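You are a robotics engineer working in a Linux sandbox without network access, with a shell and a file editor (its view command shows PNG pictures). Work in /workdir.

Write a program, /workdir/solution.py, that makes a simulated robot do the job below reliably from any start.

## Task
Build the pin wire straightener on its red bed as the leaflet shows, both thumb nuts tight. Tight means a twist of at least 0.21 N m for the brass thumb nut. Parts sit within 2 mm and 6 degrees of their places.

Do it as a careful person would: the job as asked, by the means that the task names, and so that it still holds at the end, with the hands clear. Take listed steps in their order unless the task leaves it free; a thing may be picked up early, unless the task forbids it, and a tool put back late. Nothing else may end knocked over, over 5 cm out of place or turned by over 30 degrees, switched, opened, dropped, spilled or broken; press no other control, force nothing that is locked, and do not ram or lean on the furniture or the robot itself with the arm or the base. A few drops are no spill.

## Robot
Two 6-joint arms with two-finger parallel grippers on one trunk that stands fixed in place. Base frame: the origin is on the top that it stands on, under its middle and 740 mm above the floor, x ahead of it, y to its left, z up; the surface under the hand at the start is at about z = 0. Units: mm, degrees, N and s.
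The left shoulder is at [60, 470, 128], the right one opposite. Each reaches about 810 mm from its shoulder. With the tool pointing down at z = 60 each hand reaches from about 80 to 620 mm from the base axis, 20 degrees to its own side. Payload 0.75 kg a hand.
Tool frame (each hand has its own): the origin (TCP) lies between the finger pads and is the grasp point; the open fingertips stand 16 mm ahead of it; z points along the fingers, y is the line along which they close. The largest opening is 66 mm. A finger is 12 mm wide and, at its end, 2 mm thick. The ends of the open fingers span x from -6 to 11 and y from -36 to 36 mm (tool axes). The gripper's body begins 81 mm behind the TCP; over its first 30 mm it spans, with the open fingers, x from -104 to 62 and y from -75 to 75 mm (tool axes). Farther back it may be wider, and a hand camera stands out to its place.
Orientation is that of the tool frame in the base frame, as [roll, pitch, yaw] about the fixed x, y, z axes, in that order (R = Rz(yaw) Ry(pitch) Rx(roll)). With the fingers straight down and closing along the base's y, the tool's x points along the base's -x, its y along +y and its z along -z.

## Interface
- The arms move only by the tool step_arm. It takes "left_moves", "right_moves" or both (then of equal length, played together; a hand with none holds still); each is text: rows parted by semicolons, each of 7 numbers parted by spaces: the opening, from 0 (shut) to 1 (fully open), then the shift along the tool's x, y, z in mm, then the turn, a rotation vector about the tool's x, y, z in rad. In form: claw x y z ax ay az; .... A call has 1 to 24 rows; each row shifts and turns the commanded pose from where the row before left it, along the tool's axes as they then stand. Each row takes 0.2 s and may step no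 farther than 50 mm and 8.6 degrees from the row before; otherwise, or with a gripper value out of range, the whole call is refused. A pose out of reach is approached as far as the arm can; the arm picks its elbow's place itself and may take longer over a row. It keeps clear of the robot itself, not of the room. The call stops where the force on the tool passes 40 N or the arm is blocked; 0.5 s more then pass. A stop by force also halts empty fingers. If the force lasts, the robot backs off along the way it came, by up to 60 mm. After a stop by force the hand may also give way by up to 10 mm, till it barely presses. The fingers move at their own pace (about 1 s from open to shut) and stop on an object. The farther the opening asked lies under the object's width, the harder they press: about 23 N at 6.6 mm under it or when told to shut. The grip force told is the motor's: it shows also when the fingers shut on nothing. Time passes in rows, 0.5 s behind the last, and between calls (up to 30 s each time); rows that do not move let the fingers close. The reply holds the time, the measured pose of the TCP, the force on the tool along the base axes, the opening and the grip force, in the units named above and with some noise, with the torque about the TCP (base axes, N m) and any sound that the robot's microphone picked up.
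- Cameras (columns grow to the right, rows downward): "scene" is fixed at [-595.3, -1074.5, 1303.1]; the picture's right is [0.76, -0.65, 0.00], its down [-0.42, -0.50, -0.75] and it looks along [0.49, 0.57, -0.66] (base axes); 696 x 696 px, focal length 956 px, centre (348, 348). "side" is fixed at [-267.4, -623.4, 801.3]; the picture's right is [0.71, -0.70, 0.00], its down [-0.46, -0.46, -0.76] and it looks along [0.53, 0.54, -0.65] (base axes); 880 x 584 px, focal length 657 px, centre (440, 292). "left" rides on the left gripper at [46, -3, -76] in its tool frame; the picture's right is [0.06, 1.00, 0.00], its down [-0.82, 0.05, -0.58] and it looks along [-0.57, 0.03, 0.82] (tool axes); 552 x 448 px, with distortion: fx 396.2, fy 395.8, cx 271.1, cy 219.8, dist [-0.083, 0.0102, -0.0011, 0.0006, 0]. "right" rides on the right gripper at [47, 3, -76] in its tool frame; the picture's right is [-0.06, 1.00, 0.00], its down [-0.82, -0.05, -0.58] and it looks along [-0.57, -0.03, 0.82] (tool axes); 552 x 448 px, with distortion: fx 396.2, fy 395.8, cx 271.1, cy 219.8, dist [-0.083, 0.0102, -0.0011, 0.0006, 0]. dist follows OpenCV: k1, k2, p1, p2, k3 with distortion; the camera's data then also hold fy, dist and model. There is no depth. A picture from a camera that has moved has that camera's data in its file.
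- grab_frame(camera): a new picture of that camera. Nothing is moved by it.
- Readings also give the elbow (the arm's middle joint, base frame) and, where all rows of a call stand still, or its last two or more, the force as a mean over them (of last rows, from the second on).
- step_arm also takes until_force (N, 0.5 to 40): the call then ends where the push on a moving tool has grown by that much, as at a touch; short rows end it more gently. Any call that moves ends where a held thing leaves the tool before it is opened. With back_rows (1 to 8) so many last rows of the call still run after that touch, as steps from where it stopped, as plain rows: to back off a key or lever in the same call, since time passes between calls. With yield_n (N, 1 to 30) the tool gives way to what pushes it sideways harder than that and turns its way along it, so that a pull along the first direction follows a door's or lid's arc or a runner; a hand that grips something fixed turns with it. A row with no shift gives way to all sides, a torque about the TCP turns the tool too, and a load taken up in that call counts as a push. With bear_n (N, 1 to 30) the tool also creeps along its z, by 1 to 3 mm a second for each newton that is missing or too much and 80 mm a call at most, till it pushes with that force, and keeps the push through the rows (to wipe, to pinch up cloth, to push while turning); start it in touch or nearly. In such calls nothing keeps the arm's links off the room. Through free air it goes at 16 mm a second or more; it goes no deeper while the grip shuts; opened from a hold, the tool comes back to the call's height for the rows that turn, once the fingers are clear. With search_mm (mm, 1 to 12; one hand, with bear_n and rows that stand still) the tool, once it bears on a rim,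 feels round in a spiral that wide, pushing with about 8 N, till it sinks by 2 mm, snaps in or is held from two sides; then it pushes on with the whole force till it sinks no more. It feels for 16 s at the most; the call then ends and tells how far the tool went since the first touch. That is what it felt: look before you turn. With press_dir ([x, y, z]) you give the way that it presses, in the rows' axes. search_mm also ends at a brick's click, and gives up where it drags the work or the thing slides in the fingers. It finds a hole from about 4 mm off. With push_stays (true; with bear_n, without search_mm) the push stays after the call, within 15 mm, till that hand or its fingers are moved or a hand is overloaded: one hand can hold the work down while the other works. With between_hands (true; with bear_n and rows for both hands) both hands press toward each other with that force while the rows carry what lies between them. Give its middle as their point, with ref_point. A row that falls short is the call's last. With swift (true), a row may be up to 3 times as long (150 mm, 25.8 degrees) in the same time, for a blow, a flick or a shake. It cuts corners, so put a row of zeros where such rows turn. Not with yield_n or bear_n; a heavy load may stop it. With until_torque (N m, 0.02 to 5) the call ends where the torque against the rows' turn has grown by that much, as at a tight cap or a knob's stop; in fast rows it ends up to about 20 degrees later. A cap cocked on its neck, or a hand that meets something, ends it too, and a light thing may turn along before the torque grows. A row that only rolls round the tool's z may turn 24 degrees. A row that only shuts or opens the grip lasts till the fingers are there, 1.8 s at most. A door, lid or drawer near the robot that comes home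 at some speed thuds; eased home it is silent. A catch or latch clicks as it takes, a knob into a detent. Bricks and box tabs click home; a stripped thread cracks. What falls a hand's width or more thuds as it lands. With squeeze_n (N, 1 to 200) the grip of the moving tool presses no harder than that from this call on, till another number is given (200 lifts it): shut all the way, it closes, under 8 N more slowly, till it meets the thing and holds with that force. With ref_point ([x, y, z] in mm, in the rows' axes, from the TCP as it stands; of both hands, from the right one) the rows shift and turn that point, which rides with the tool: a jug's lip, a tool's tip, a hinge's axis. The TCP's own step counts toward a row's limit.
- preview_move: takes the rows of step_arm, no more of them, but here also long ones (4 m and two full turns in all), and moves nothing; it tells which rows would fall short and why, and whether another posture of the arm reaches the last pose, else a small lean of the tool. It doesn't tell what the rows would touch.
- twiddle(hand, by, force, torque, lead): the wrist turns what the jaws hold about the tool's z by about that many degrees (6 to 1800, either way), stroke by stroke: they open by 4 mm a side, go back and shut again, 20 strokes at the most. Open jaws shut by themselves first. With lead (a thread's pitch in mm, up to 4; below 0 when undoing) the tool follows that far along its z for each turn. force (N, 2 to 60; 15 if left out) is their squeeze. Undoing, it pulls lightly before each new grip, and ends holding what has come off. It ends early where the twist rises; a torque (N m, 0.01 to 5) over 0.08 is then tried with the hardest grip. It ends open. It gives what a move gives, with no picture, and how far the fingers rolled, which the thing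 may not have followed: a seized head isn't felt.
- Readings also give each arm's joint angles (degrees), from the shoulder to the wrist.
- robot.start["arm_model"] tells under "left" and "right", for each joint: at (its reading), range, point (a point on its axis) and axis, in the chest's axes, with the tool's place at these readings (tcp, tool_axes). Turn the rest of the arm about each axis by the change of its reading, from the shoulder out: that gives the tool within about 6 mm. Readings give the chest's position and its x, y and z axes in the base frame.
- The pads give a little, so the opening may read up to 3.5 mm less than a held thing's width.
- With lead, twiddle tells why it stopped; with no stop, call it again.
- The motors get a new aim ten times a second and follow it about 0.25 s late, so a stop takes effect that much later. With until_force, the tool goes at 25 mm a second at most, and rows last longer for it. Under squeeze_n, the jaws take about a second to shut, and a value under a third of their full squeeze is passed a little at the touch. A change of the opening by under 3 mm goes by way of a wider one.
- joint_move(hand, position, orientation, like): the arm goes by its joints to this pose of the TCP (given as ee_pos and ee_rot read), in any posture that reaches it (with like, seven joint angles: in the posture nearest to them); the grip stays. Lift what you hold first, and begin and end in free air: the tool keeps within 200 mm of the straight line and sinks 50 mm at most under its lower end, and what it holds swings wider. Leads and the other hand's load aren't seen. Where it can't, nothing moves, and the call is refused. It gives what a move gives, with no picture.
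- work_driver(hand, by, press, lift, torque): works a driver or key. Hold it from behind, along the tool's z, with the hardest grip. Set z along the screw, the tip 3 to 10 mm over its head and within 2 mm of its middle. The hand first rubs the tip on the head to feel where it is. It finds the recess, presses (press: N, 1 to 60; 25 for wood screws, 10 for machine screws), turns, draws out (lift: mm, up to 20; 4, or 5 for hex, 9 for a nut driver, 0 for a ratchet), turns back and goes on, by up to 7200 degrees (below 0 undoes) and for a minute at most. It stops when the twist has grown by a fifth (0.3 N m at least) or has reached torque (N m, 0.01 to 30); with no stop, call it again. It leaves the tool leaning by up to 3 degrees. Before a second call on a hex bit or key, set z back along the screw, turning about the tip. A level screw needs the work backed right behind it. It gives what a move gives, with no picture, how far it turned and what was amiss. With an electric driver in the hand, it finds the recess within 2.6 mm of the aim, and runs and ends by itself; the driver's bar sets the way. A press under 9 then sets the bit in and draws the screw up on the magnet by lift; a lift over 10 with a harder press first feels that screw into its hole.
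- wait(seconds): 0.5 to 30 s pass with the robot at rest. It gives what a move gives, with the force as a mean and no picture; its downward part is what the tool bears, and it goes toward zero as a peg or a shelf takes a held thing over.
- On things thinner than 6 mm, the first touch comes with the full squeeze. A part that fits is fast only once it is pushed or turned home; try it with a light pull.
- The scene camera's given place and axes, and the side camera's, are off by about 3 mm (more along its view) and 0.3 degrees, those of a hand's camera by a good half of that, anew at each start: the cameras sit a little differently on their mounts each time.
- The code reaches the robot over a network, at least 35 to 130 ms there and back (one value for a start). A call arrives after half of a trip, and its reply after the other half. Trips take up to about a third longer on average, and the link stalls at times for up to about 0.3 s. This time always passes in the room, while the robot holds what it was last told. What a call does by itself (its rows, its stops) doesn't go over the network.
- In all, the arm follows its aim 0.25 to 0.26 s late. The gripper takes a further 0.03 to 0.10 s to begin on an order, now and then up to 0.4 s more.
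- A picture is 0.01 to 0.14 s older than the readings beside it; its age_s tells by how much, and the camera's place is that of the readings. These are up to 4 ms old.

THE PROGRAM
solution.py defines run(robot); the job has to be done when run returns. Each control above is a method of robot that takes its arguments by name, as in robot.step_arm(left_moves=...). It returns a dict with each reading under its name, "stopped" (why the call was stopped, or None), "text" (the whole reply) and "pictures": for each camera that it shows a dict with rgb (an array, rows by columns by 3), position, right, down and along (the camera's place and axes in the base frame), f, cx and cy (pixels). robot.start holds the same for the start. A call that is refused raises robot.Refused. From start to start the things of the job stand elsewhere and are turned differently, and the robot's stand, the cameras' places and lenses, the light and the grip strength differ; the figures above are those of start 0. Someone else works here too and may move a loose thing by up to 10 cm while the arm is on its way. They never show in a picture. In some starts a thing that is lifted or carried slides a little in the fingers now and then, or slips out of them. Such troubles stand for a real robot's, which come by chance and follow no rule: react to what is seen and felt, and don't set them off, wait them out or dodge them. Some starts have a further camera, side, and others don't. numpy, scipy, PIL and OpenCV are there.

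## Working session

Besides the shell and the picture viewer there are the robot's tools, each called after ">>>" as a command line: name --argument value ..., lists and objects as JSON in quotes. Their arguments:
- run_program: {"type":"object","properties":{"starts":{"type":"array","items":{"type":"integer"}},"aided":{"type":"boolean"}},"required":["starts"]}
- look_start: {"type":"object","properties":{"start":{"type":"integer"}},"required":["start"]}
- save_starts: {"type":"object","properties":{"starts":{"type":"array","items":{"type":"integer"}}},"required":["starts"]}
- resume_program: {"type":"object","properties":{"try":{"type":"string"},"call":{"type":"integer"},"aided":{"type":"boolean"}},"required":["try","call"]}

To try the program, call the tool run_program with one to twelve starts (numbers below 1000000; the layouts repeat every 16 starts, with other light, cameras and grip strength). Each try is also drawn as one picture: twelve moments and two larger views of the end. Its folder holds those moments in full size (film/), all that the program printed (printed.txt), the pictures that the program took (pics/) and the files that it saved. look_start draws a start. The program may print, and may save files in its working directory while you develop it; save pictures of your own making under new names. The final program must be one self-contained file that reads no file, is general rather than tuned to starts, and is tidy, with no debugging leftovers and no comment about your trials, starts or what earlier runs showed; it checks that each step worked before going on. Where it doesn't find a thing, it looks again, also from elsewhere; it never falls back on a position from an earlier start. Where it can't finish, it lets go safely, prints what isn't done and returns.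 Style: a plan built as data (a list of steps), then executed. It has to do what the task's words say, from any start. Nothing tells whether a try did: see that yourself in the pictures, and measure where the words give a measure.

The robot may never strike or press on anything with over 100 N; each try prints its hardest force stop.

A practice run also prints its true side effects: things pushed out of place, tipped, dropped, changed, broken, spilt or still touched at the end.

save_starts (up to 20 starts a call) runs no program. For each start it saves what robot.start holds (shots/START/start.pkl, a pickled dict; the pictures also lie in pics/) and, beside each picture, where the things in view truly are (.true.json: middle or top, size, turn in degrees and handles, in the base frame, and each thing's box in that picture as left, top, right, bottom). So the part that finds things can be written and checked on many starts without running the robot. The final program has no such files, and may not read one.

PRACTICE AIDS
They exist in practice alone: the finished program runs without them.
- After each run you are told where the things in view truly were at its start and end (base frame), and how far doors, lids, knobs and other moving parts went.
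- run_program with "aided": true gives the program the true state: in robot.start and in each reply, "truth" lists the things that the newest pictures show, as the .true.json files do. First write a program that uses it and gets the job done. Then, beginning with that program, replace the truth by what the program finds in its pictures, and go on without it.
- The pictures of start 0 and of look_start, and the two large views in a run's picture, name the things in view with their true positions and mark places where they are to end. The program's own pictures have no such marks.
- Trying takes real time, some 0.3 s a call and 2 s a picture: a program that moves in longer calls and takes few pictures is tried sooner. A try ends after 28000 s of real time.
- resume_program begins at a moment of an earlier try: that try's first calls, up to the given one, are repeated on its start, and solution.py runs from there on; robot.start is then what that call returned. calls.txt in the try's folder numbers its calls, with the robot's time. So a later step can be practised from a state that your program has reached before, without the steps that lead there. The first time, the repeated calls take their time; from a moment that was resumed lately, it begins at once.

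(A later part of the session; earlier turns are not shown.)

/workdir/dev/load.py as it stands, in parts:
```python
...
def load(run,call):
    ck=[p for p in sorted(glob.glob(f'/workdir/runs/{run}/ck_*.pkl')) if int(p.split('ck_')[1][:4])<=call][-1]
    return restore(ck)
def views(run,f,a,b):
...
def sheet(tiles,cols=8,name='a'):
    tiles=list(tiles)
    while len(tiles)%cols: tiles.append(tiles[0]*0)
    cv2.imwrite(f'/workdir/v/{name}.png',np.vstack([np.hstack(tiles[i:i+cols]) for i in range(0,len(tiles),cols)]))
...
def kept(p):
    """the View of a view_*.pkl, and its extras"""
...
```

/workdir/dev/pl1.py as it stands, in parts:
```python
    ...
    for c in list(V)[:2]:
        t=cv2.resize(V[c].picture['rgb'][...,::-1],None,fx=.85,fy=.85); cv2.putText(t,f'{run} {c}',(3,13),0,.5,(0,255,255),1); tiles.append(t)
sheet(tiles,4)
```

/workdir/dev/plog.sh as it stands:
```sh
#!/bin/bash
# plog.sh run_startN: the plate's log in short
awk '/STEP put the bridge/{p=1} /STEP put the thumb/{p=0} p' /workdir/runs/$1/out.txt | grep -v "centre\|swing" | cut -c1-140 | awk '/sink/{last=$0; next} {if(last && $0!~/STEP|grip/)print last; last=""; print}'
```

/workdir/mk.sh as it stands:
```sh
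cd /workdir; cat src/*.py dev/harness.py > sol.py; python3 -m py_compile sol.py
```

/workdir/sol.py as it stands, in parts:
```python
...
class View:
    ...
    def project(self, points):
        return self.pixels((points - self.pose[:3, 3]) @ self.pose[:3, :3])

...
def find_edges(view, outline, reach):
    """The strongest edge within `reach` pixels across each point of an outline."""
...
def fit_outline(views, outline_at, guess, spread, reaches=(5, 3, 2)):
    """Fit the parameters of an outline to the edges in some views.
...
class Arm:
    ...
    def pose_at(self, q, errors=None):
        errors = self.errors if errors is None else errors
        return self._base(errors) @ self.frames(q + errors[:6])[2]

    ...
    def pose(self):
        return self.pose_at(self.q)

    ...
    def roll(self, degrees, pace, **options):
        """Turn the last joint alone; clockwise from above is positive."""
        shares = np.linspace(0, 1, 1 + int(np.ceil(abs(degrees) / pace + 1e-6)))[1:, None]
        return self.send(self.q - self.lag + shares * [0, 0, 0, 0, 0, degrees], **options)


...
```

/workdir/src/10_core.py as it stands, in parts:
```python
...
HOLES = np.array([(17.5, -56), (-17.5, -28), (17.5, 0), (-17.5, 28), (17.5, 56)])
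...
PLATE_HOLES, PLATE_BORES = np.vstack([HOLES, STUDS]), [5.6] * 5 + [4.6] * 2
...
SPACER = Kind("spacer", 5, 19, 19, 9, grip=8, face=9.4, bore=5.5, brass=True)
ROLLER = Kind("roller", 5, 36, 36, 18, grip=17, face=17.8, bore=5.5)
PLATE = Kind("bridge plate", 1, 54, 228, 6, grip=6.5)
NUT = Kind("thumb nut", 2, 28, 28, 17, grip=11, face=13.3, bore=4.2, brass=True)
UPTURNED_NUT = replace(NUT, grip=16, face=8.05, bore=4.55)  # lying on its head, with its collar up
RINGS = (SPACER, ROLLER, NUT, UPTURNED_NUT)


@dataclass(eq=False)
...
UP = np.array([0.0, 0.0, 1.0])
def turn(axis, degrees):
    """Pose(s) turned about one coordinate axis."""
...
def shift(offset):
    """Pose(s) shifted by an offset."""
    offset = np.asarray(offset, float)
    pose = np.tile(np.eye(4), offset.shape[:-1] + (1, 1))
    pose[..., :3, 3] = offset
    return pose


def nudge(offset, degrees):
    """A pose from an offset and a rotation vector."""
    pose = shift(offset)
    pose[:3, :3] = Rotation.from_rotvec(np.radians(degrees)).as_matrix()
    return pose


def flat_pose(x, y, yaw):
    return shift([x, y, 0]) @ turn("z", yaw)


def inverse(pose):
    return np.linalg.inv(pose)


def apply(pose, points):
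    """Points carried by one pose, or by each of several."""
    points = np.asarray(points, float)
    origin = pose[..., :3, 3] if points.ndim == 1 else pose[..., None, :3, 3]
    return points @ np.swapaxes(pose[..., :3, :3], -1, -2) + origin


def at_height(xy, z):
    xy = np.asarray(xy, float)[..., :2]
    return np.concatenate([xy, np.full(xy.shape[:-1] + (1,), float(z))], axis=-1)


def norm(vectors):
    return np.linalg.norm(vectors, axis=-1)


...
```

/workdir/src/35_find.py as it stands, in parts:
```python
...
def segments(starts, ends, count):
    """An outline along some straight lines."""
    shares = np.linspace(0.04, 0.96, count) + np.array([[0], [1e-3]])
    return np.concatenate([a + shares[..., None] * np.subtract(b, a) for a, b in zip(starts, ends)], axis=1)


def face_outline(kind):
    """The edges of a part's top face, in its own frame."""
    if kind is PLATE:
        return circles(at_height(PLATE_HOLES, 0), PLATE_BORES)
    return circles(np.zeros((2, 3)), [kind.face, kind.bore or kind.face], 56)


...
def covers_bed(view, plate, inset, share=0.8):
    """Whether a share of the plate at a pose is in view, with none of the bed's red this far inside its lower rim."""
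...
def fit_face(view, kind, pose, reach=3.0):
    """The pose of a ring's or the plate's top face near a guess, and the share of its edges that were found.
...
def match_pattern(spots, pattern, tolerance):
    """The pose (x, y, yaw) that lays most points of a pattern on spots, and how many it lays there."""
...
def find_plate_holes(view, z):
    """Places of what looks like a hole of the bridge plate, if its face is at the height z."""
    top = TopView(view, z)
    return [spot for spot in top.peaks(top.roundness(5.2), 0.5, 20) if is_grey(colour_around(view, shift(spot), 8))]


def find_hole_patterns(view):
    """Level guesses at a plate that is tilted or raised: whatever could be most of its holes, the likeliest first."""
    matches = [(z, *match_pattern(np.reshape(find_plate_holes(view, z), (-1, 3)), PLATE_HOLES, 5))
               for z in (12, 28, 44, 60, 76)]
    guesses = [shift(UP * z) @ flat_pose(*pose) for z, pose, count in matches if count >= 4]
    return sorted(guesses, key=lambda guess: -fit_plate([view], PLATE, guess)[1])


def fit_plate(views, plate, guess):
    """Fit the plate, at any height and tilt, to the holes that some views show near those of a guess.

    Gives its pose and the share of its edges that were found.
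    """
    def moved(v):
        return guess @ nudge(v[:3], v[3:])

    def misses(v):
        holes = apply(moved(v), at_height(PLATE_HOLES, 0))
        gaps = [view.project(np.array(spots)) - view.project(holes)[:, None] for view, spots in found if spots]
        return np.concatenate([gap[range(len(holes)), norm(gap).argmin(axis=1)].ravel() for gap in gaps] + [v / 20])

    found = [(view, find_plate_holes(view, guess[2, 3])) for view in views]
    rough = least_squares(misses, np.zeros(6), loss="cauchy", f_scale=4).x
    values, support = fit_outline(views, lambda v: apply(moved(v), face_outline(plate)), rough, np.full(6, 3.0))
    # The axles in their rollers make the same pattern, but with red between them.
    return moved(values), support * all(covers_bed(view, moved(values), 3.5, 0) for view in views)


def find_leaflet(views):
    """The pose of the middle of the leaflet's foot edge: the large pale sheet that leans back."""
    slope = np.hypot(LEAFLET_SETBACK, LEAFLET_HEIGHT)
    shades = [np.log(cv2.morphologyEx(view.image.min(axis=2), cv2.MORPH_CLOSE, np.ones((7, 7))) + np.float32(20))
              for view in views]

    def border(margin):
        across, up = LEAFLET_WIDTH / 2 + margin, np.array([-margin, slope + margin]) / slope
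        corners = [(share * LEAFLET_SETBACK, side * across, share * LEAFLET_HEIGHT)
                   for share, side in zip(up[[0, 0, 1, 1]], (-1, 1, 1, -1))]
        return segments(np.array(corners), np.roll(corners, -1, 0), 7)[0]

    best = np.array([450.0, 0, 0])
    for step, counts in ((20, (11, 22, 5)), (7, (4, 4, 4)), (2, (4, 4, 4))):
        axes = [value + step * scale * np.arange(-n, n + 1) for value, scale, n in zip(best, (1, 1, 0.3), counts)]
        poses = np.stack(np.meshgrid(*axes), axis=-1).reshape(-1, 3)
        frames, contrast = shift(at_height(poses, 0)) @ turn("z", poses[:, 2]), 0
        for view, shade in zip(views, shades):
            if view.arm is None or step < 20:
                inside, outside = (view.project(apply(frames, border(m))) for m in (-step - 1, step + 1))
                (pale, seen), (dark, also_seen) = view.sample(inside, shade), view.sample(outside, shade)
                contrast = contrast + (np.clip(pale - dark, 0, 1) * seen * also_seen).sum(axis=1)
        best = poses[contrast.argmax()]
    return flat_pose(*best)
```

```bash
cd /workdir && dev/plog.sh 032_start102 | cut -c1-150 | head -120; for s in 96 97 98 99 101 103 106 107 108 109; do echo "== $s $(dev/plog.sh 032_start$s | grep -c TROUBLE)"; dev/plog.sh 032_start$s | grep "check\|resting\|covers" | tail -2 | cut -c1-100; done
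```

```text
[920 927] STEP put the bridge plate at (0, 0) on the bed [ 350.45 -329.81   24.  ] 11.42 ('right', 0, 0, 0) None
[923 931]   sight bridge plate [ 350.45 -329.81   24.  ] [ 351.81 -328.33   23.71] 0.83
[932 940]   grip True 54.3 33.2 [ 0.38 -0.91  1.34]
[934 941]   in hand [-0.48  0.23 -0.32] 0.82
[935 944]     > step_arm {} :: stopped in row 7 (right hand): the held thing left the tool; the commanded pose is now the measured one
[936 945]   SLIP bridge plate [ 352.68 -324.2    83.59]
[936 945] TROUBLE the bridge plate slipped out of the fingers
[939 949]   covers 0.97 0
[939 949]   covers 0.97 0
[939 949]   covers 0.97 0
[939 949]   covers 0.97 0
[939 949]   tumbled? fit_plate [ 353.61 -327.25   23.64] [0.01 0.   1.  ] 0.75
[945 961]   covers 0.97 0
[945 961]   covers 0.66 0
[945 961]   covers 0.63 0
[945 961]   tumbled! [ 353.48 -327.12   23.24] [-0.   -0.01  1.  ] 0.74 3
[945 961]  search right [ 306.82 -327.6   235.  ] 28.6 []
[945 961] STEP put the bridge plate at (0, 0) on the bed [ 353.48 -327.12   23.24] 11.42 ('right', 0, 0, 0) None
[948 967]   sight bridge plate [ 353.48 -327.12   23.24] [ 353.43 -327.18   23.21] 0.8
[957 976]   grip True 53.9 32.9 [0.4  0.57 0.81]
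[959 977]   in hand [-0.5  -0.04  0.12] 0.87
[963 986] INJECT bridge plate 14 20 [283.93 -32.03 127.17] 0.0
[964 986] TROUBLE the arm was injected
[965 988]   SLIP bridge plate [283.93 -32.03 127.17]
[968 993]   check [ 0.21 -0.01  0.26] 0.33
[971 995]   check [ 0.15 -0.05  0.19] 0.33
[974 998]   check [0.76 0.48 0.19] 0.41
[974 998]   covers 0.81 71
[974 998]   resting [-0.75 -0.21 57.81] [ 0.   -0.06  1.  ] 0.39
[977 1007]   covers 1.0 0
[977 1007]   covers 0.74 23
[977 1007]   covers 1.0 0
[977 1007]   tumbled? fit_plate [ 348.16 -103.75   13.69] [ 0.39 -0.01  0.92] 0.92
[983 1017]   covers 1.0 0
[983 1017]   covers 0.67 0
[983 1017]   covers 0.64 0
[983 1017]   tumbled! [ 348.04 -105.13   15.72] [ 0.39 -0.    0.92] 0.78 3
[983 1017]  search right [ 371.77 -290.1   235.  ] 42.7 []
[983 1017] STEP put the bridge plate at (0, 0) on the bed [ 348.04 -105.13   15.72] 89.34 ('right', 20, 0, 0) None
[986 1024]   sight bridge plate [ 348.04 -105.13   15.72] [ 347.45 -105.11   16.  ] 0.96
[994 1031]   grip False 65.2 0.1 [-0.72  0.49 -3.04]
[999 1036] TROUBLE the fingers did not close well on the bridge plate
[999 1036] STEP put the bridge plate at (0, 0) on the bed [ 347.45 -105.11   16.  ] 121.37 ('right', -10, 0, 0) None
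[1003 1048]   sight bridge plate [ 347.45 -105.11   16.  ] [ 348.21 -105.19   15.65] 0.81
[1010 1055]   grip False 65.6 0.0 [-0.65 -0.32 -3.84]
[1015 1059] TROUBLE the fingers did not close well on the bridge plate
[1015 1059] STEP put the bridge plate at (0, 0) on the bed [ 348.21 -105.19   15.65] 110.57 ('right', 20, 0, 0) None
[1019 1072]   sight bridge plate [ 348.21 -105.19   15.65] [ 347.65 -105.12   15.77] 0.97
[1025 1077]   grip False 65.7 0.1 [ 0.46 -0.66 -4.11]
[1030 1082] TROUBLE the fingers did not close well on the bridge plate
[1030 1082] STEP put the bridge plate at (0, 0) on the bed [ 347.65 -105.12   15.77] 142.49 ('right', -10, 0, 0) None
[1034 1094]   sight bridge plate [ 347.65 -105.12   15.77] [ 347.93 -105.37   15.76] 0.84
[1040 1100]   grip False 65.5 0.0 [-0.76  0.56 -3.97]
[1045 1104] TROUBLE the fingers did not close well on the bridge plate
[1045 1104] STEP put the bridge plate at (0, 0) on the bed [ 347.93 -105.37   15.76] 139.97 ('right', 20, 0, 0) None
[1049 1116]   sight bridge plate [ 347.93 -105.37   15.76] [ 347.63 -105.01   15.95] 0.97
[1059 1126]   grip True 53.7 33.1 [ 0.1   0.18 -3.05]
[1061 1127]   in hand [-0.54 -0.69  0.37] 0.99
[1063 1132] INJECT hang 0
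[1065 1133]   hover [ 0.26 -0.21  0.01] [0.56 0.01 0.24] 0.82
[1065 1133]   ends [95.28 97.62]
[1076 1142]    sink [0.03 0.13 6.39] [-7.2, -12.6, 9.9]
[1076 1142]   STALL 0.39
[1077 1142] TROUBLE injected let-go
[1082 1150]   check [0.64 0.24 0.17] 0.1
[1085 1152]   check [-0.53  0.71 -0.3 ] 0.11
[1088 1155]   check [-0.16  0.7  -0.  ] 0.11
[1088 1155]   resting [ 1.08 -0.32 64.35] [ 0.   -0.11  0.99] 0.41
[1091 1162]  search right [ 367.59 -162.51  235.  ] 45.6 ['bridge plate']
[1094 1165]   covers 0.68 0
[1094 1165]   covers 0.61 0
[1094 1165]   covers 0.61 0
[1094 1165]   covers 0.61 0
[1094 1165]   tumbled? fit_plate [282.68 -11.05  68.51] [-0.21 -0.07  0.98] 0.74
[1101 1182]   covers 0.61 0
[1101 1182]   covers 0.64 0
[1101 1182]   covers 0.57 0
[1101 1182]   tumbled! [282.38 -11.28  68.12] [-0.2  -0.08  0.98] 0.59 3
[1101 1182]   covers 0.61 0
[1101 1182]   tumbled? fit_plate [282.64 -11.02  67.54] [-0.19 -0.04  0.98] 0.68
[1107 1194]   covers 0.61 0
[1107 1194]   covers 0.66 0
[1107 1194]   covers 0.56 0
[1107 1194]   tumbled! [282.31 -11.47  68.49] [-0.2  -0.09  0.98] 0.64 3
[1107 1194]  search right [315.   -28.43 235.  ] 23.6 []
[1107 1194] STEP put the bridge plate at (0, 0) on the bed [282.31 -11.47  68.49] 24.06 ('right', -10, 0, 0) None
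[1110 1200]   sight bridge plate [282.31 -11.47  68.49] [281.83 -11.62  68.9 ] 0.52
[1110 1200] TROUBLE the bridge plate is not where it was
[1111 1204] END
== 96 4
[1000 1142]   check [-0.07  0.47  0.35] 0.48
[1000 1142]   covers 0.99 0
== 97 1
[803 909]   check [ 0.32 -0.35  0.58] 0.51
[803 909]   covers 1.0 0
== 98 3
[969 976]   check [ 0.55 -0.34  0.52] 0.5
[969 976]   covers 0.93 0
== 99 3
[924 976]   check [-0.04 -0.18  0.29] 0.37
[924 976]   covers 1.0 0
== 101 2
[832 866]   check [0.21 0.28 0.47] 0.55
[832 866]   covers 1.0 0
== 103 2
[850 927]   check [ 0.28 -0.17  0.62] 0.5
[850 927]   covers 1.0 0
== 106 2
[871 908]   check [ 0.44 -0.57 -0.14] 0.5
[871 908]   covers 1.0 0
== 107 3
[1002 1093]   check [ 0.51  0.02 -0.13] 0.39
[1002 1093]   covers 1.0 0
== 108 2
[854 925]   check [ 0.43 -0.33  0.53] 0.45
[854 925]   covers 1.0 0
== 109 2
[866 900]   check [0.54 0.19 0.06] 0.43
[866 900]   covers 1.0 0
```

```bash
cd /workdir && cat > dev/pl7.py <<'EOF'
from load import *
tiles=[]
def add(v,text):
    t=cv2.resize(v.picture['rgb'][...,::-1],None,fx=.85,fy=.85); cv2.putText(t,text,(3,13),0,.5,(0,255,255),1); tiles.append(t)
f=load('032_start96',956); V=views('032_start96',f,930,1000)
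print(list(V))
for c in (936,949,961,1000): add(V[c],f'96 {c}')
for run,c in (('032_start99',924),('032_start107',1002),('032_start102',1082),('032_start102',1110)):
    f=load(run,c); add(views(run,f,c,c)[c],f'{run} {c}')
sheet(tiles,4)
EOF
cd dev && python3 pl7.py; sed -n '/^\[936 /,/^\[961 /p' ../runs/032_start96/out.txt | cut -c1-140 | grep -v covers
```

```text
[936 1040]   hover [ 0.01 -0.34 -0.53] [-1.55  0.03 -0.03] 0.93
[936 1040]   ends [63.39 58.77]
[936 1040]    centre 2.19 -4.31 -4.5
[937 1041]    centre 1.17 -1.36 -6.4
[938 1042]    centre 0.45 1.14 -6.5
[939 1043]    sink [ 0.86 -0.86 15.32] [0.2, -0.3, -3.9]
[940 1043]    sink [ 0.41 -0.27 11.01] [0.9, -2.0, -3.4]
[941 1044]    sink [ 0.33 -0.1   9.2 ] [0.2, 2.0, -0.6]
[942 1045]    sink [ 0.47 -0.41  9.01] [-0.5, 3.0, 3.2]
[943 1046]    sink [ 0.96 -1.05  8.9 ] [-2.6, 6.9, 8.3]
[944 1047]    sink [ 1.59 -1.1   8.2 ] [-1.4, 5.7, 10.9]
[945 1048]    sink [ 1.67 -1.15  7.69] [0.6, 2.6, 12.2]
[946 1049]    sink [ 1.02 -1.    5.39] [0.6, 2.9, 13.3]
[946 1049]   STALL -14.61
[949 1050]   hover [ 0.53 -0.22 -1.58] [-5.74  0.01 -0.09] 0.59
[949 1050]   ends [60.46 41.65]
[949 1050]    centre 1.37 -11.41 5.3
[950 1052]    sink [ 0.16 -1.03  2.07] [0.7, 1.0, 10.7]
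[951 1052]    sink [ 0.47 -0.64 -2.53] [2.5, -3.0, 7.3]
[954 1056]     > step_arm {} :: stopped in row 6 (left hand): the force on the tool passed its limit at 52 N (the readings are from after th
[955 1058]     > step_arm {} :: stopped in row 6 (left hand): the force on the tool passed its limit at 51 N (the readings are from after th
[955 1058]   swing left [225.69  14.66 168.08] 2 0.0 4.9
[956 1059]     > step_arm {} :: stopped in row 4 (left hand): the force on the tool passed its limit at 55 N (the readings are from after th
[956 1059] NO GLANCE the arm was stopped in row 4 (left hand): the force on the tool passed its limit at 55 N (the readings are from after t
[956 1059]   swing left [227.45  -6.19 168.08] 0 -1.7 -1.2
[956 1059] NO GLANCE there is no clear way
[956 1059]   swing left [228.3   35.41 168.08] 0 -1.4 -1.1
[956 1059] NO GLANCE there is no clear way
[956 1059] TROUBLE the bridge plate does not show in its place
[957 1061]     > step_arm {} :: stopped in row 6 (left hand): the force on the tool passed its limit at 51 N (the readings are from after th
[957 1061]   swing left [225.69  14.66 168.08] 0 -1.0 -0.8
[958 1063]     > step_arm {} :: stopped in row 6 (left hand): the force on the tool passed its limit at 58 N (the readings are from after th
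[958 1063] NO GLANCE the arm was stopped in row 6 (left hand): the force on the tool passed its limit at 58 N (the readings are from after t
[958 1063]   swing left [227.45  -6.19 168.08] 0 -1.5 -1.2
[958 1063] NO GLANCE there is no clear way
[958 1063]   swing left [228.3   35.41 168.08] 0 -2.0 -1.6
[958 1063] NO GLANCE there is no clear way
[958 1063]   swing left [314.9   28.33 235.  ] 0 0.0 8.9Traceback (most recent call last):
  File "/workdir/dev/pl7.py", line 1, in <module>
    from load import *
  File "/workdir/dev/load.py", line 3, in <module>
    import sol; from sol import *
    ^^^^^^^^^^
  File "/workdir/sol.py", line 2324, in <module>
    _k=int(os.getcwd().split('start')[-1]); _lp=Fitter.lower_plate; _first=[True]; _guide=guide
ValueError: invalid literal for int() with base 10: '/workdir/dev'
```

View /workdir/v/a.png

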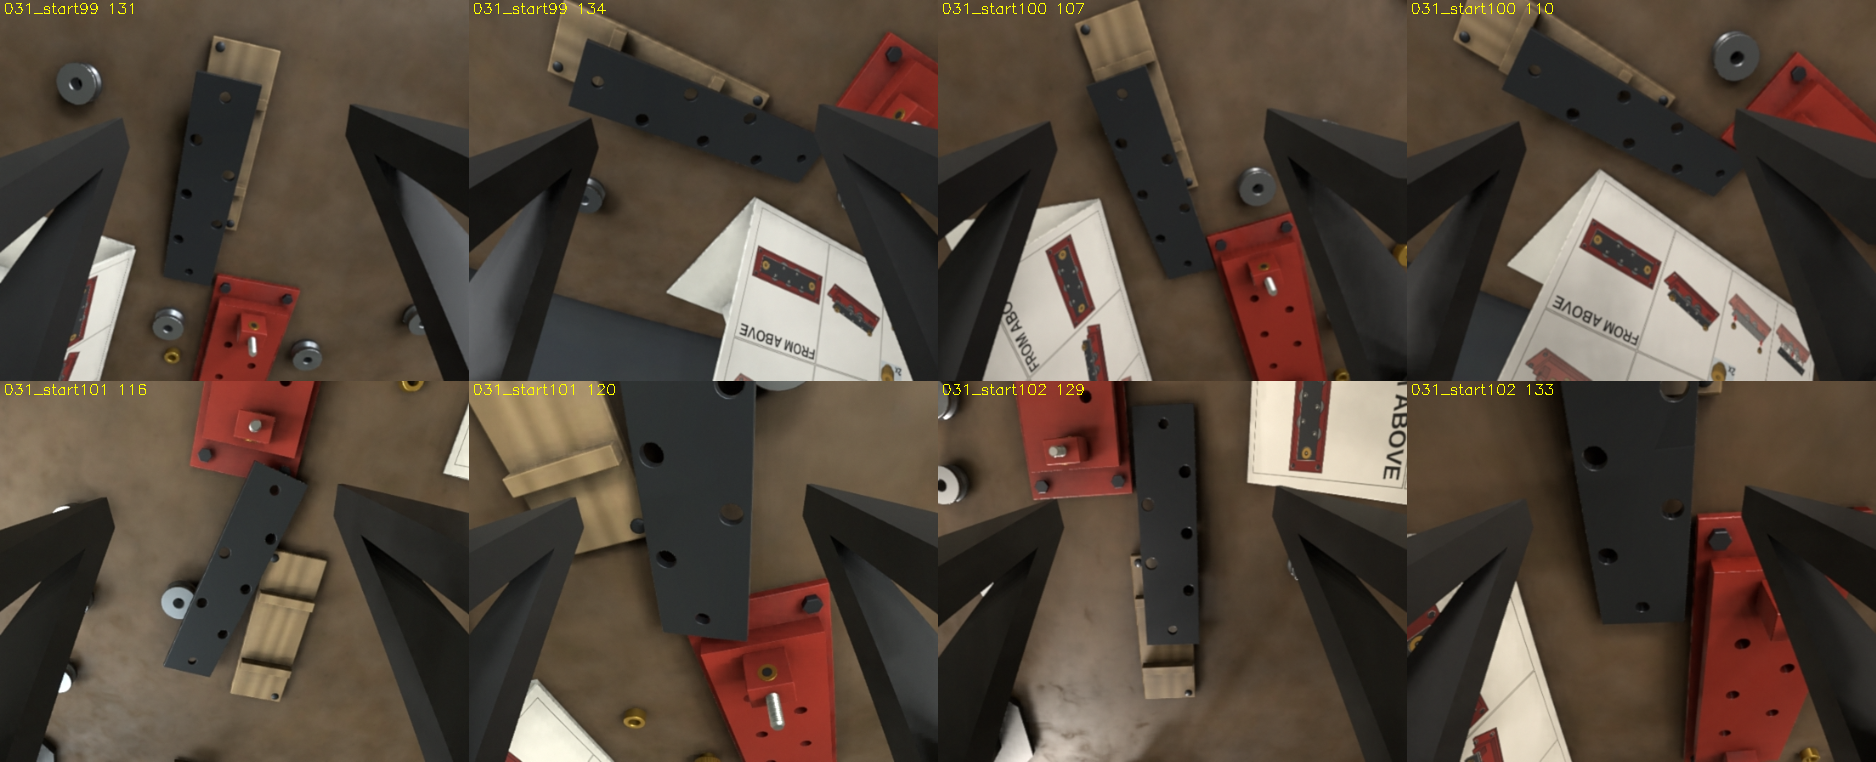

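```bash
cd /workdir && ./mk.sh && cd dev && python3 pl7.py; cat ../src/20_arm.py | sed -n '95,240p'
```

```text
[936, 949, 961, 965, 968, 971, 974, 977, 980, 983, 987, 991, 994, 997, 1000]

    def _read_pose(self):
        return shift(np.mean(self.biases, axis=0)) @ self._reading()

    @property
    def pose(self):
        return self.pose_at(self.q)

    @property
    def width(self):
        return self.reply[self.hand + "_grip_width"]

    @property
    def push(self):
        """The upward force on the tool, which the joints' friction hardly blurs."""
        return self.reply[self.hand + "_contact_force"][2]

    @property
    def twist(self):
        """The torque that holds the tool back from turning clockwise, in N m."""
        return self.reply[self.hand + "_ft_torque"][2]

    @property
    def blocked(self):
        """Whether the last move ended at the force limit."""
        return "force" in (self.reply["stopped"] or "")

    def _take_reply(self, reply, aims):
        """Note the readings, and where in its play each joint now rests."""
        self.reply = reply
        before, self.q = self.q, self._solve(self._read_pose())
        steps = np.diff(np.vstack([before - self.lag, aims]), axis=0)
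        expected, travel = self.lag, 0
        for step in steps:
            last, expected = expected, np.clip(expected - step, LAG_FORWARD, LAG_BACK)
            travel = travel + np.abs(step + expected - last)
        moved, asked = self.q - before, steps.sum(axis=0)
        lag = np.clip(self.q - aims[-1], LAG_FORWARD, LAG_BACK)
        lag = np.where((moved > 0.2) & (asked > 0), LAG_FORWARD, lag)
        lag = np.where((moved < -0.2) & (asked < 0), LAG_BACK, lag)
        self.lag = np.where((travel > 2) & (not reply["stopped"]), expected, lag)
        TRACE(self, before, aims[-1])

    def look(self):
        """A picture taken at rest."""
        self.rest()
        picture = self.robot.grab_frame(camera=self.hand)["pictures"][self.hand]
        return View(picture, self, self._solve(camera_pose(picture) @ inverse(self.mount)), self.width)

    def learn_bias(self, view):
        """The position reading has a constant bias that the camera's data do not have."""
        self.biases.append(self.frames(view.q)[2][:3, 3] - self.reply[self.hand + "_ee_pos"])

    # Motion

    def _rows(self, aims):
        poses = self.frames(np.vstack([self.q - self.lag, aims]))[2]
        steps = inverse(poses[:-1]) @ poses[1:]
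        turns = Rotation.from_matrix(steps[:, :3, :3]).as_rotvec()
        rows = np.column_stack([np.full(len(steps), self.opening / FULL_OPENING), steps[:, :3, 3], turns])
        return {self.hand + "_moves": ";".join(" ".join(f"{v:.5f}" for v in row) for row in rows)}

    def send(self, aims, **options):
        """Lead the aim through a list of joint angles."""
        aims = np.array(aims)
        if not np.isfinite(aims).all():
            raise Trouble("a pose is out of reach")
        for chunk in np.array_split(aims, -(-len(aims) // 24)):
            try:
                reply = self.robot.step_arm(**self._rows(chunk), **options)
            except self.robot.Refused as refusal:
                raise Trouble(f"a move was refused ({refusal})") from refusal
            self._take_reply(reply, chunk)
            if self.reply["stopped"]:
                break
        return self.reply

    def rest(self, rows=1, **options):
        return self.send([self.q - self.lag] * rows, **options)

    def set_opening(self, opening, rows=1, **options):
        self.opening = float(np.clip(opening, 0, FULL_OPENING))
        return self.rest(rows, **options)

    def _aim_for(self, goal, heading):
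        """The aim that brings the joints to `goal` when they arrive turning the way of `heading`."""
        edge = np.where(heading > 0, LAG_FORWARD, LAG_BACK)
        return goal - self.lag - (edge - self.lag) * np.clip(np.abs(heading) / 0.12, 0, 1)

    def follow(self, path, pace=40.0, **options):
        """Move along a dense path of joint angles that starts at the present ones, easing in and out."""
        poses = self.frames(path)[2]
        steps = inverse(poses[:-1]) @ poses[1:]
        effort = np.append(0, np.cumsum(np.maximum(norm(steps[:, :3, 3]) / pace, angle_of(steps) / 6.5) + 1e-9))
        count = int(np.ceil(effort[-1])) + (2 if effort[-1] > 0.5 else 0)
        speed = np.minimum(1, np.minimum(np.arange(1, count + 1), np.arange(count, 0, -1)) / 3)
        along = np.cumsum(speed) / speed.sum() * effort[-1]
        goals = np.column_stack([np.interp(along, effort, joint) for joint in path.T])
        lead = self._aim_for(path[-1], path[-1] - path[int(0.7 * (len(path) - 1))]) - path[-1]
        blend = np.minimum(1, np.arange(1, count + 1) / min(count, 3))[:, None]
        return self.send(goals - self.lag * (1 - blend) + lead * blend, **options)

    def line_to(self, pose):
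        """Joint angles along the straight line to a pose."""
        start, share = self.pose, np.linspace(0, 1, 12)[:, None]
        poses = shift(start[:3, 3] + share * (pose[:3, 3] - start[:3, 3]))
        spin = Rotation.from_matrix(pose[:3, :3] @ start[:3, :3].T).as_rotvec()
        poses[:, :3, :3] = Rotation.from_rotvec(share * spin).as_matrix() @ start[:3, :3]
        path = self.joints_for(poses)
        if not np.all(np.abs(np.diff(path, axis=0)) < 45):
            raise Trouble("a pose is out of reach")
        return path

    def move(self, pose, pace=20.0, **options):
        return self.follow(self.line_to(pose), pace, **options)

    def steer(self, pose):
        """One small step towards a pose that takes up most of the play of each joint that has to reverse."""
        step = inverse(self.pose) @ pose
        goal = self.q + (self.joints_for(pose) - self.q) / max(1, norm(step[:3, 3]) / 25, angle_of(step) / 4.5)
        return self.send([0.6 * self._aim_for(goal, goal - self.q) + 0.4 * (goal - self.lag)])

    def ease(self, wanted=2.0):
        """Raise the aim by as much as makes the tool push harder than wanted."""
        if self.push > wanted + 2:
            rise = (self.push - wanted) * norm((self.pose[:3, 3] - self.shoulder)[:2]) / STIFFNESS
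            self.send([self.joints_for(shift(UP * rise) @ self.pose) - self.lag])

    def retreat(self, pose):
        """Move to a pose, and make sure that the tool has risen that far unless it is blocked."""
        for _ in range(3):
            self.move(pose, 10)
            if self.blocked or self.pose[2, 3] > pose[2, 3] - 10:
                break

    def lift(self, rise):
        self.retreat(shift(UP * rise) @ self.pose)

    def roll(self, degrees, pace, **options):
        """Turn the last joint alone; clockwise from above is positive."""
        shares = np.linspace(0, 1, 1 + int(np.ceil(abs(degrees) / pace + 1e-6)))[1:, None]
        return self.send(self.q - self.lag + shares * [0, 0, 0, 0, 0, degrees], **options)
```

View /workdir/v/a.png

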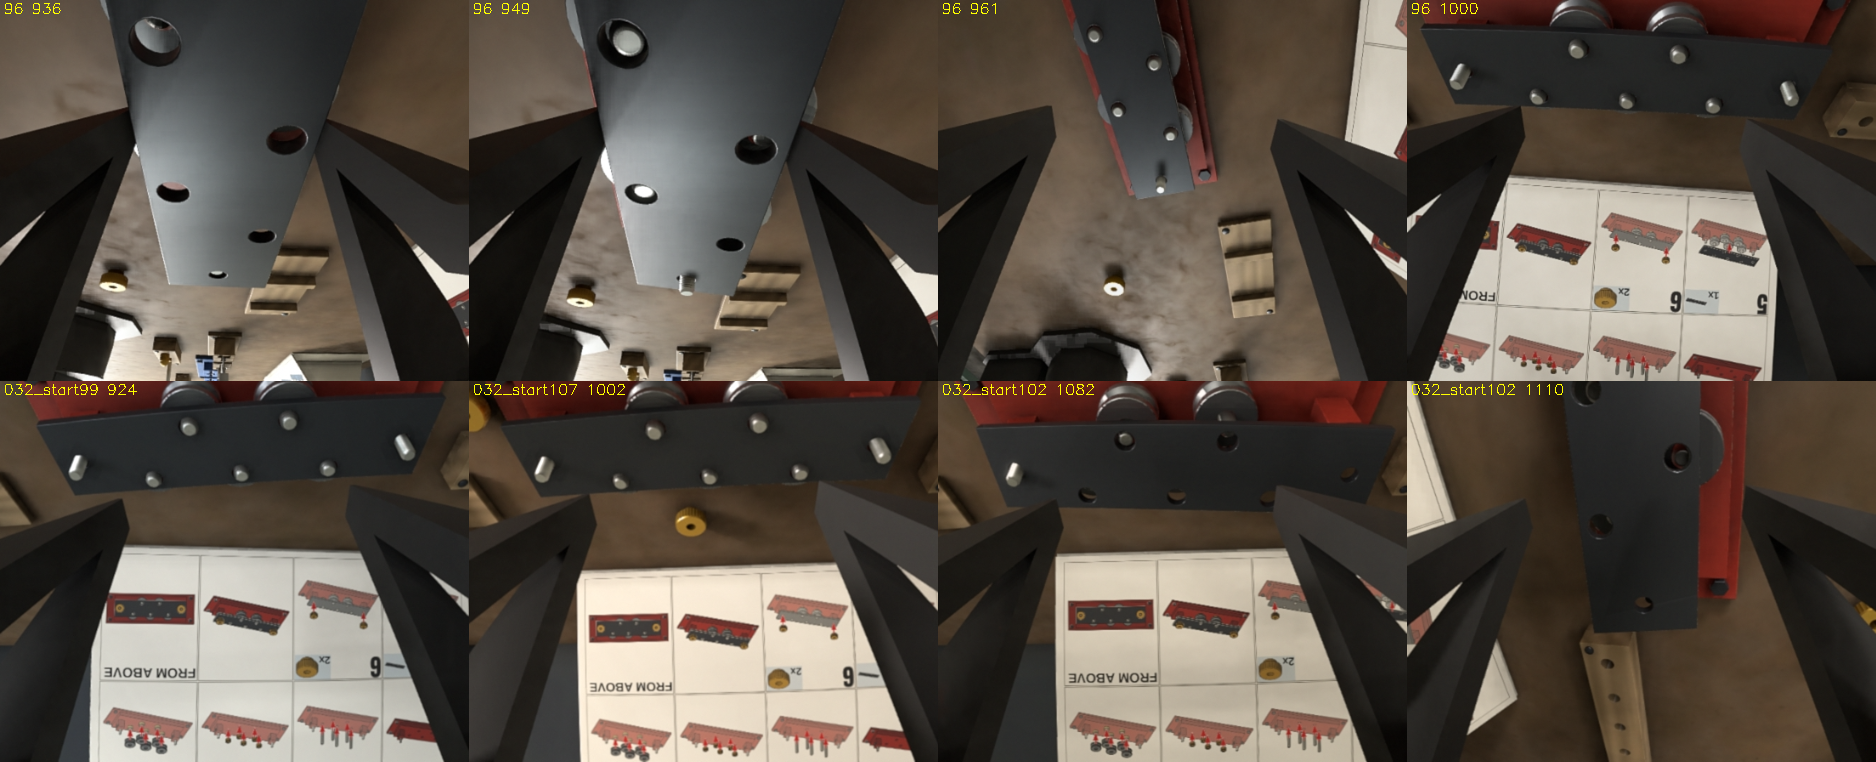

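```bash
cd /workdir/dev && cat > pl8.py <<'EOF'
from load import *
np.set_printoptions(precision=1,suppress=True,linewidth=200)
f=load('032_start96',956); T=pickle.load(open('../runs/032_start96/trace.pkl','rb'))
for t in T:
    if 946<=t['n']<=961 and t['hand']=='left':
        p=f.arms[0].pose_at(t['q']); print(t['n'],round(t['t'],1),p[:3,3],(p[:3,2]*100).round(),t['F'],t['M'],t['w'],t['q'],f.arms[0].pose_at(t['aim'])[:3,3])
EOF
python3 pl8.py; sed -n '952,960p' ../runs/032_start96/calls.txt | cut -c1-330; ls ../runs/032_start96/film
```

```text
946 1048.7 [280.6  12.8  71.4] [  1. -29. -96.] [0.6, 2.9, 13.3] [0.02, -0.46, -0.06] 53.9 [-61.   35.1  77.7 -11.8  51.1  30.3] [276.2  15.7  64.5]
947 1049.6 [280.2  14.2  70.6] [  0. -28. -96.] [1.8, -0.5, 5.5] [-0.11, -0.41, -0.15] 54.4 [-60.9  35.2  77.5 -11.7  51.8  30.4] [277.1  15.1  73.2]
948 1050.4 [280.2  14.2  70.7] [ -0. -28. -96.] [2.0, -0.9, 5.3] [-0.08, -0.42, -0.15] 54.4 [-60.9  35.2  77.5 -11.9  51.9  30.5] [279.9  11.   77.6]
950 1051.6 [280.5  13.1  69.8] [ -0. -21. -98.] [0.7, 1.0, 10.7] [-0.09, -0.39, -0.1] 54.4 [-61.8  37.5  73.3  -8.8  57.3  27.8] [280.2  11.2  71.9]
951 1052.5 [280.7  13.   65.2] [  1. -19. -98.] [2.5, -3.0, 7.3] [-0.16, -0.3, -0.11] 54.0 [-62.2  38.4  72.4  -7.4  58.1  26.3] [280.5  11.6  68.5]
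952 1053.3 [280.6  13.   65.1] [  1. -18. -98.] [2.4, -4.4, 2.6] [-0.18, -0.28, -0.09] 53.8 [-62.2  38.6  72.   -7.2  58.7  26.1] [280.9  11.   69.5]
953 1054.4 [275.7  15.3  63.6] [ -1. -16. -99.] [1.1, -0.8, 5.6] [0.12, -0.13, -0.01] 65.6 [-62.6  38.7  72.   -7.2  59.9  25.4] [281.7  10.8  70. ]
954 1056.2 [274.1  22.2  65.6] [ -3. -12. -99.] [1.3, -1.9, -1.5] [0.08, 0.1, -0.05] 65.6 [-62.3  39.   70.9  -7.3  63.5  26.7] [278.   14.6 136.6]
955 1058.0 [274.3  28.   66.4] [ -5.  -9. -99.] [1.0, -0.5, -2.5] [0.1, 0.1, 0.02] 65.6 [-62.   39.3  70.1  -7.3  66.   28.2] [274.5  20.3 126.3]
956 1059.3 [274.7  37.6  67.6] [  -7.   -2. -100.] [1.3, 0.1, -1.2] [0.12, 0.16, 0.01] 65.6 [-61.6  40.3  68.1  -6.5  71.1  30. ] [224.5  17.8 178.3]
957 1061.2 [274.8  38.4  68.6] [  -8.   -1. -100.] [1.7, -1.6, -6.8] [0.09, 0.33, -0.06] 65.6 [-61.4  40.6  67.4  -6.9  72.2  31.5] [275.1  35.8 127.9]
958 1063.0 [277.4  37.   65.5] [   1.    2. -100.] [1.1, -2.3, 0.7] [0.03, -0.03, 0.01] 65.6 [-63.5  40.9  67.4  -1.   71.3  10.2] [225.3  14.3 183.7]
959 1065.5 [315.2  25.6 221.4] [  -3.    2. -100.] [-3.5, 7.2, -2.5] [-0.02, -0.07, 0.02] 65.6 [-59.7  49.4  22.4  -2.8 108.5  42.5] [315.8  28.1 235.7]
960 1066.3 [315.5  25.3 221.5] [  -2.    2. -100.] [-3.6, 6.8, -3.3] [-0.08, -0.01, -0.03] 65.6 [-59.7  49.4  22.4  -2.8 108.4  42.7] [316.1  25.4 222.1]
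952 1053.3 s step_arm
953 1054.4 s step_arm
954 1056.2 s step_arm
955 1058.0 s step_arm
956 1059.3 s step_arm
957 1061.2 s step_arm
958 1063.0 s step_arm
959 1065.5 s step_arm
960 1066.3 s step_arm
00_0s.png
01_35s.png
02_85s.png
03_154s.png
04_236s.png
05_363s.png
06_556s.png
07_686s.png
08_845s.png
09_1010s.png
10_1246s.png
11_1475s.png
```

```bash
cd /workdir && python3 - <<'EOF'
def sub(path,a,b):
    s=open(path).read(); assert s.count(a)==1,(path,a,s.count(a)); open(path,'w').write(s.replace(a,b))
s=open('src/35_find.py').read()
a=s.index('def find_hole_patterns'); b=s.index('def find_leaflet')
s=s[:a]+'''def find_hole_patterns(view):
    """Level guesses at a plate that is tilted or raised: whatever could be most of its holes."""
    matches = [(z, *match_pattern(np.reshape(find_plate_holes(view, z), (-1, 3)), PLATE_HOLES, 5))
               for z in (12, 28, 44, 60, 76)]
    matches.sort(key=lambda match: -match[2])
    return [shift(UP * z) @ flat_pose(*pose) for z, pose, count in matches if count >= 4]


def fit_plate(views, plate, guess):
    """Fit the plate, at any height and tilt, to the holes that some views show near those of a guess.

    Gives its pose and the share of its edges that were found.
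    """
    def refined(pose):
        def moved(v):
            return pose @ nudge(v[:3], v[3:])

        def misses(v):
            holes = apply(moved(v), at_height(PLATE_HOLES, 0))
            gaps = [view.project(np.array(spots)) - view.project(holes)[:, None] for view, spots in found if spots]
            nearest = [gap[range(len(holes)), norm(gap).argmin(axis=1)] for gap in gaps]
            return np.append(nearest, v / 20)

        rough = least_squares(misses, np.zeros(6), loss="cauchy", f_scale=4).x
        values, support = fit_outline(views, lambda v: apply(moved(v), face_outline(plate)), rough, np.full(6, 3.0))
        # The axles in their rollers make the same pattern, but with red between them.
        return moved(values), support * all(covers_bed(view, moved(values), 3.5, 0) for view in views)

    found = [(view, find_plate_holes(view, guess[2, 3])) for view in views]
    # The zigzag of holes also fits itself a hole or two farther on.
    steps = np.arange(-2, 3)
    twins = guess @ shift(steps[:, None] * [0, HOLES[1, 1] - HOLES[0, 1], 0]) @ turn("z", 180 * steps)
    return max(map(refined, twins), key=lambda fit: fit[1])


def rim_support(view, plate):
    """How much of the plate's outline shows about where a pose has it: the share of the side that shows least."""
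    corners = at_height(PLATE_CORNERS, 0)
    sides = np.stack([corners, np.roll(corners, 1, 0)])
    middles, camera = sides.mean(axis=0), apply(inverse(plate), view.pose[:3, 3])
    sides[:, ((camera - middles) * middles).sum(axis=1) > 0, 2] = -PLATE.height
    outline = segments(*sides, 24)
    values, _ = fit_outline([view], lambda v: apply(plate @ flat_pose(*v), outline), np.zeros(3), np.array([1, 1, 0.3]),
                            (4, 3, 2))
    outline = apply(plate @ flat_pose(*values), outline)
    pixels, _, found, seen = find_edges(view, outline, 3)
    near = found & (norm(pixels - view.project(outline[0])) < 1.5)
    return values, near.reshape(4, -1).sum(axis=1), seen.reshape(4, -1).sum(axis=1)


'''+s[b:]
open('src/35_find.py','w').write(s)
sub('src/10_core.py','''RINGS = (SPACER, ROLLER, NUT, UPTURNED_NUT)
''','''RINGS = (SPACER, ROLLER, NUT, UPTURNED_NUT)
PLATE_CORNERS = np.array([(1, 1), (-1, 1), (-1, -1), (1, -1)]) * [PLATE.width / 2, PLATE.length / 2]
''')
EOF
./mk.sh; cat > dev/pl9.py <<'EOF'
from load import *
import time
for d in sorted(glob.glob('/workdir/runs/03[12]_start*'))[::-1]:
    P=sorted(glob.glob(d+'/view_*done_bridge*')); n=lambda p:int(p.split('view_')[1][:4])
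    while P:
        Q=[p for p in P if n(p)-n(P[0])<12]; P=P[len(Q):]; K=[kept(p) for p in Q]; V=[k[0] for k in K]; bed=K[0][1]['bed']
        goal=bed@shift(UP*54)
        R=[rim_support(v,goal) for v in V]
        line=f"{d.split('/')[-1]} {n(Q[0])} h{fit_face(V[0],PLATE,goal)[1]:.2f} "+' | '.join(f'{r[0].round(1)} {r[1]} {r[1].sum()/r[2].sum():.2f}' for r in R)
        if len(V)==3 and '032' in d:
            t=time.time(); p,s=fit_plate(V,PLATE,bed@shift(UP*64)); line+=f'\n      {apply(inverse(bed),p[:3,3]).round(1)} {np.degrees(p[:2,2]).round(1)} {s:.2f} {time.time()-t:.1f}s'
        print(line)
EOF
cd dev && python3 pl9.py; grep -h resting ../runs/032_*/out.txt
```

```text
032_start99 847 h0.20 [-0.2 -0.1 -0.1] [ 1 24  2  5] 0.37 | [ 0.2 -0.1 -0. ] [ 0 13  3  0] 0.20 | [ 0.3 -0.3 -0.1] [ 2 20  5  0] 0.39
      [-1.7  0.7 64.3] [0.1 5.5] 0.74 0.4s
032_start99 859 h0.21 [ 0.7 -0.4 -0.2] [ 2 24  3  3] 0.37 | [-0.4 -0.2 -0.1] [ 0 14  4  0] 0.23 | [ 0.3 -0.4 -0.1] [ 2 20  8  0] 0.43
      [-1.6  0.6 64.2] [0.2 5.5] 0.73 0.4s
032_start99 924 h0.37 [-0.1 -0.2  0.2] [15 24 22 24] 0.94
032_start98 851 h0.16 [ 0.4  0.5 -0.1] [ 1  4  4 24] 0.38 | [ 0.6  0.4 -0.2] [ 3  1  6 19] 0.39 | [-0.3  1.2 -0. ] [ 0  0  4 15] 0.23
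      [ 2.5 -0.5 64. ] [ 0.2 -5.8] 0.82 0.4s
032_start98 969 h0.50 [ 0.4  0.1 -0.2] [11 22 20 21] 0.90
032_start97 803 h0.51 [-0.  -0.3 -0. ] [13 22  4  1] 0.46
032_start96 875 h0.17 [0.5 0.6 0.1] [ 1  3  4 21] 0.35 | [0.3 0.5 0.1] [ 4  0  7 24] 0.45 | [0.8 0.7 0.1] [ 1  0  8 13] 0.32
      [-1.4 -0.8 64.2] [ 0.4 -5.6] 0.71 0.4s
032_start96 1000 h0.48 [0.1 0.6 0.2] [12 23 21 23] 0.93
032_start109 820 h0.19 [ 0.  -0.8  0.1] [ 2 24  7  3] 0.41 | [ 0.1 -1.5 -0. ] [ 1 13  4  0] 0.24 | [-0.  -0.5  0.1] [ 4 24  5  1] 0.41
      [ 1.3  0.2 64.5] [0.2 5.6] 0.82 0.4s
032_start109 866 h0.43 [ 0.5 -0.  -0.1] [13 24 17 24] 0.89
032_start108 776 h0.13 [-0.2  0.   0. ] [ 0  1  6 12] 0.21 | [ 0.6 -0.1 -0. ] [ 4  0  3 12] 0.23 | [-0.1 -0.7  0. ] [0 0 7 8] 0.20
      [-2.  -0.7 65.7] [ 4.2 -5.1] 0.76 0.4s
032_start108 854 h0.45 [-0.4 -0.5  0. ] [13 17 22 24] 0.85
032_start107 885 h0.19 [ 0.1 -0.3 -0. ] [ 1 20  5  3] 0.33 | [-0.5  0.1 -0. ] [ 0 12  7  0] 0.25 | [ 0.1  0.1 -0. ] [ 4 18  5  1] 0.41
      [-1.   0.5 64.3] [0.2 5.4] 0.72 0.4s
032_start107 1002 h0.39 [0.1 0.4 0.1] [14 19 13 23] 0.79
032_start106 806 h0.15 [-0.2  0.5 -0.1] [ 0  4  3 24] 0.35 | [ 0.6  0.4 -0.1] [ 2  2  7 24] 0.44 | [ 0.1  0.8 -0. ] [ 0  0  4 13] 0.24
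      [ 1.9 -0.8 64.4] [ 0.1 -5.7] 0.77 0.4s
032_start106 871 h0.50 [ 0.5 -0.  -0.1] [14 21 17 23] 0.86
032_start103 732 h0.38 [-0.2 -1.3  0.1] [ 3 15  5  0] 0.26 | [-0.3  0.1  0. ] [3 0 4 4] 0.14 | [ 0.5 -0.2  0.1] [4 5 5 0] 0.19
      [  4.5 -57.2  53. ] [-7.1  0.5] 0.00 0.5s
032_start103 807 h0.20 [-0.3 -1.1 -0.2] [ 2 22  5  5] 0.39 | [ 0.2 -0.8 -0. ] [ 1 14  3  1] 0.23 | [ 0.  -0.6 -0. ] [ 4 21  5  1] 0.42
      [-2.2 -0.1 64.8] [0.2 5.5] 0.76 0.4s
032_start103 850 h0.50 [-0.1 -0.2  0.2] [13 24 20 23] 0.92
032_start102 968 h0.33 [-0.2 -1.1 -0. ] [ 3 12  2  0] 0.19 | [-0.1  0.5  0. ] [2 0 5 3] 0.12 | [-0.2  0.1 -0.1] [2 4 4 0] 0.14
      [ 12.  -29.8  46.3] [ 10.6 -43.4] 0.00 0.4s
032_start102 1082 h0.10 [ 0.4 -0.7  0. ] [0 7 7 6] 0.23 | [-0.4 -0.1  0. ] [0 1 6 6] 0.16 | [-0.2  0.1  0. ] [2 0 9 5] 0.23
      [ 0.9 -0.8 66.3] [-11.5  -5.2] 0.76 0.4s
032_start101 771 h0.19 [-0.1 -0.7  0.1] [ 1 23  6  1] 0.36 | [ 0.2 -0.7  0. ] [ 0 14  6  0] 0.27 | [ 0.6 -0.2  0.2] [ 3 22  5  0] 0.37
      [ 1.4  0.7 64.4] [0.3 5.7] 0.81 0.4s
032_start101 832 h0.55 [ 0.8 -0.1 -0. ] [14 23 23 24] 0.98
031_start97 172 h0.82 [0.2 0.1 0.2] [14 24 24 23] 0.99
031_start96 158 h0.20 [0.2 0.8 0.1] [ 2  2  5 23] 0.37 | [-0.6  0.6  0.1] [ 3  1  6 24] 0.44 | [0.1 0.9 0. ] [ 2  0  3 12] 0.25
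031_start96 238 h0.83 [ 0.4  1.4 -0.2] [15 22 19 23] 0.94
031_start109 193 h0.18 [-0.1 -1.   0.1] [ 3 24  4  3] 0.39 | [ 0.6 -1.2 -0. ] [ 2 13  2  0] 0.23 | [-0.3 -0.7  0.1] [ 5 22  3  0] 0.36
031_start109 241 h0.83 [ 1.1 -0.2  0. ] [16 24 24 24] 1.00
031_start108 150 h0.21 [-0.4  0.9  0.1] [ 1  2  2 24] 0.32 | [0.4 0.9 0.1] [ 3  2  1 23] 0.35 | [-0.2  1.  -0. ] [ 1  0  0 15] 0.21
031_start108 209 h0.83 [-0.1  0.2  0.1] [12  8 23 24] 0.75
031_start107 187 h0.82 [-0.1  1.  -0.2] [11 23 24 23] 0.93
031_start106 149 h0.18 [ 0.5  0.7 -0. ] [ 2  4  3 23] 0.37 | [0.1 0.7 0. ] [ 5  1  2 23] 0.38 | [ 0.2  1.5 -0. ] [ 2  0  2 13] 0.24
031_start106 196 h0.81 [-0.2 -0.3  0.2] [11 23 23 18] 0.86
031_start103 174 h0.18 [-0.1 -0.9 -0.1] [ 2 22  4  5] 0.38 | [-0. -1. -0.] [ 0 15  4  0] 0.23 | [ 0.1 -0.5 -0. ] [ 3 21  1  1] 0.36
031_start103 227 h0.84 [ 0.7 -0.3 -0.2] [15 16 24 24] 0.90
031_start102 221 h0.17 [-0.1  1.1 -0.1] [ 0  3  2 24] 0.33 | [ 0.4  0.8 -0.1] [ 4  0  4 24] 0.40 | [ 0.1  1.3 -0. ] [ 2  1  1 14] 0.25
031_start102 264 h0.82 [ 0.4  0.1 -0.1] [14 24 24 23] 0.98
[777 814]   resting [ 1.42  0.85 64.34] [0.   0.1  0.99] 0.85
[974 998]   resting [-0.75 -0.21 57.81] [ 0.   -0.06  1.  ] 0.39
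[1088 1155]   resting [ 1.08 -0.32 64.35] [ 0.   -0.11  0.99] 0.41
[738 800]   resting [ 0.11 -1.06 58.38] [ 0.   -0.1   0.99] 0.45
[813 885]   resting [-2.18 -0.   64.66] [-0.   0.1  1. ] 0.8
[812 850]   resting [ 1.81 -0.99 64.31] [-0.   -0.1   0.99] 0.82
[891 991]   resting [-1.04  0.57 64.46] [-0.   0.1  1. ] 0.76
[782 834]   resting [-1.23 -0.53 64.8 ] [ 0.   -0.09  1.  ] 0.48
[826 861]   resting [ 1.12  0.19 64.38] [-0.    0.1   0.99] 0.86
[881 985]   resting [-1.48 -0.74 64.48] [ 0.  -0.1  1. ] 0.81
[857 882]   resting [ 1.52 -0.2  65.01] [ 0.  -0.1  1. ] 0.92
[853 901]   resting [-1.61  0.84 64.19] [0.  0.1 1. ] 0.8
[865 919]   resting [-1.5   0.68 64.3 ] [0.  0.1 1. ] 0.76
```

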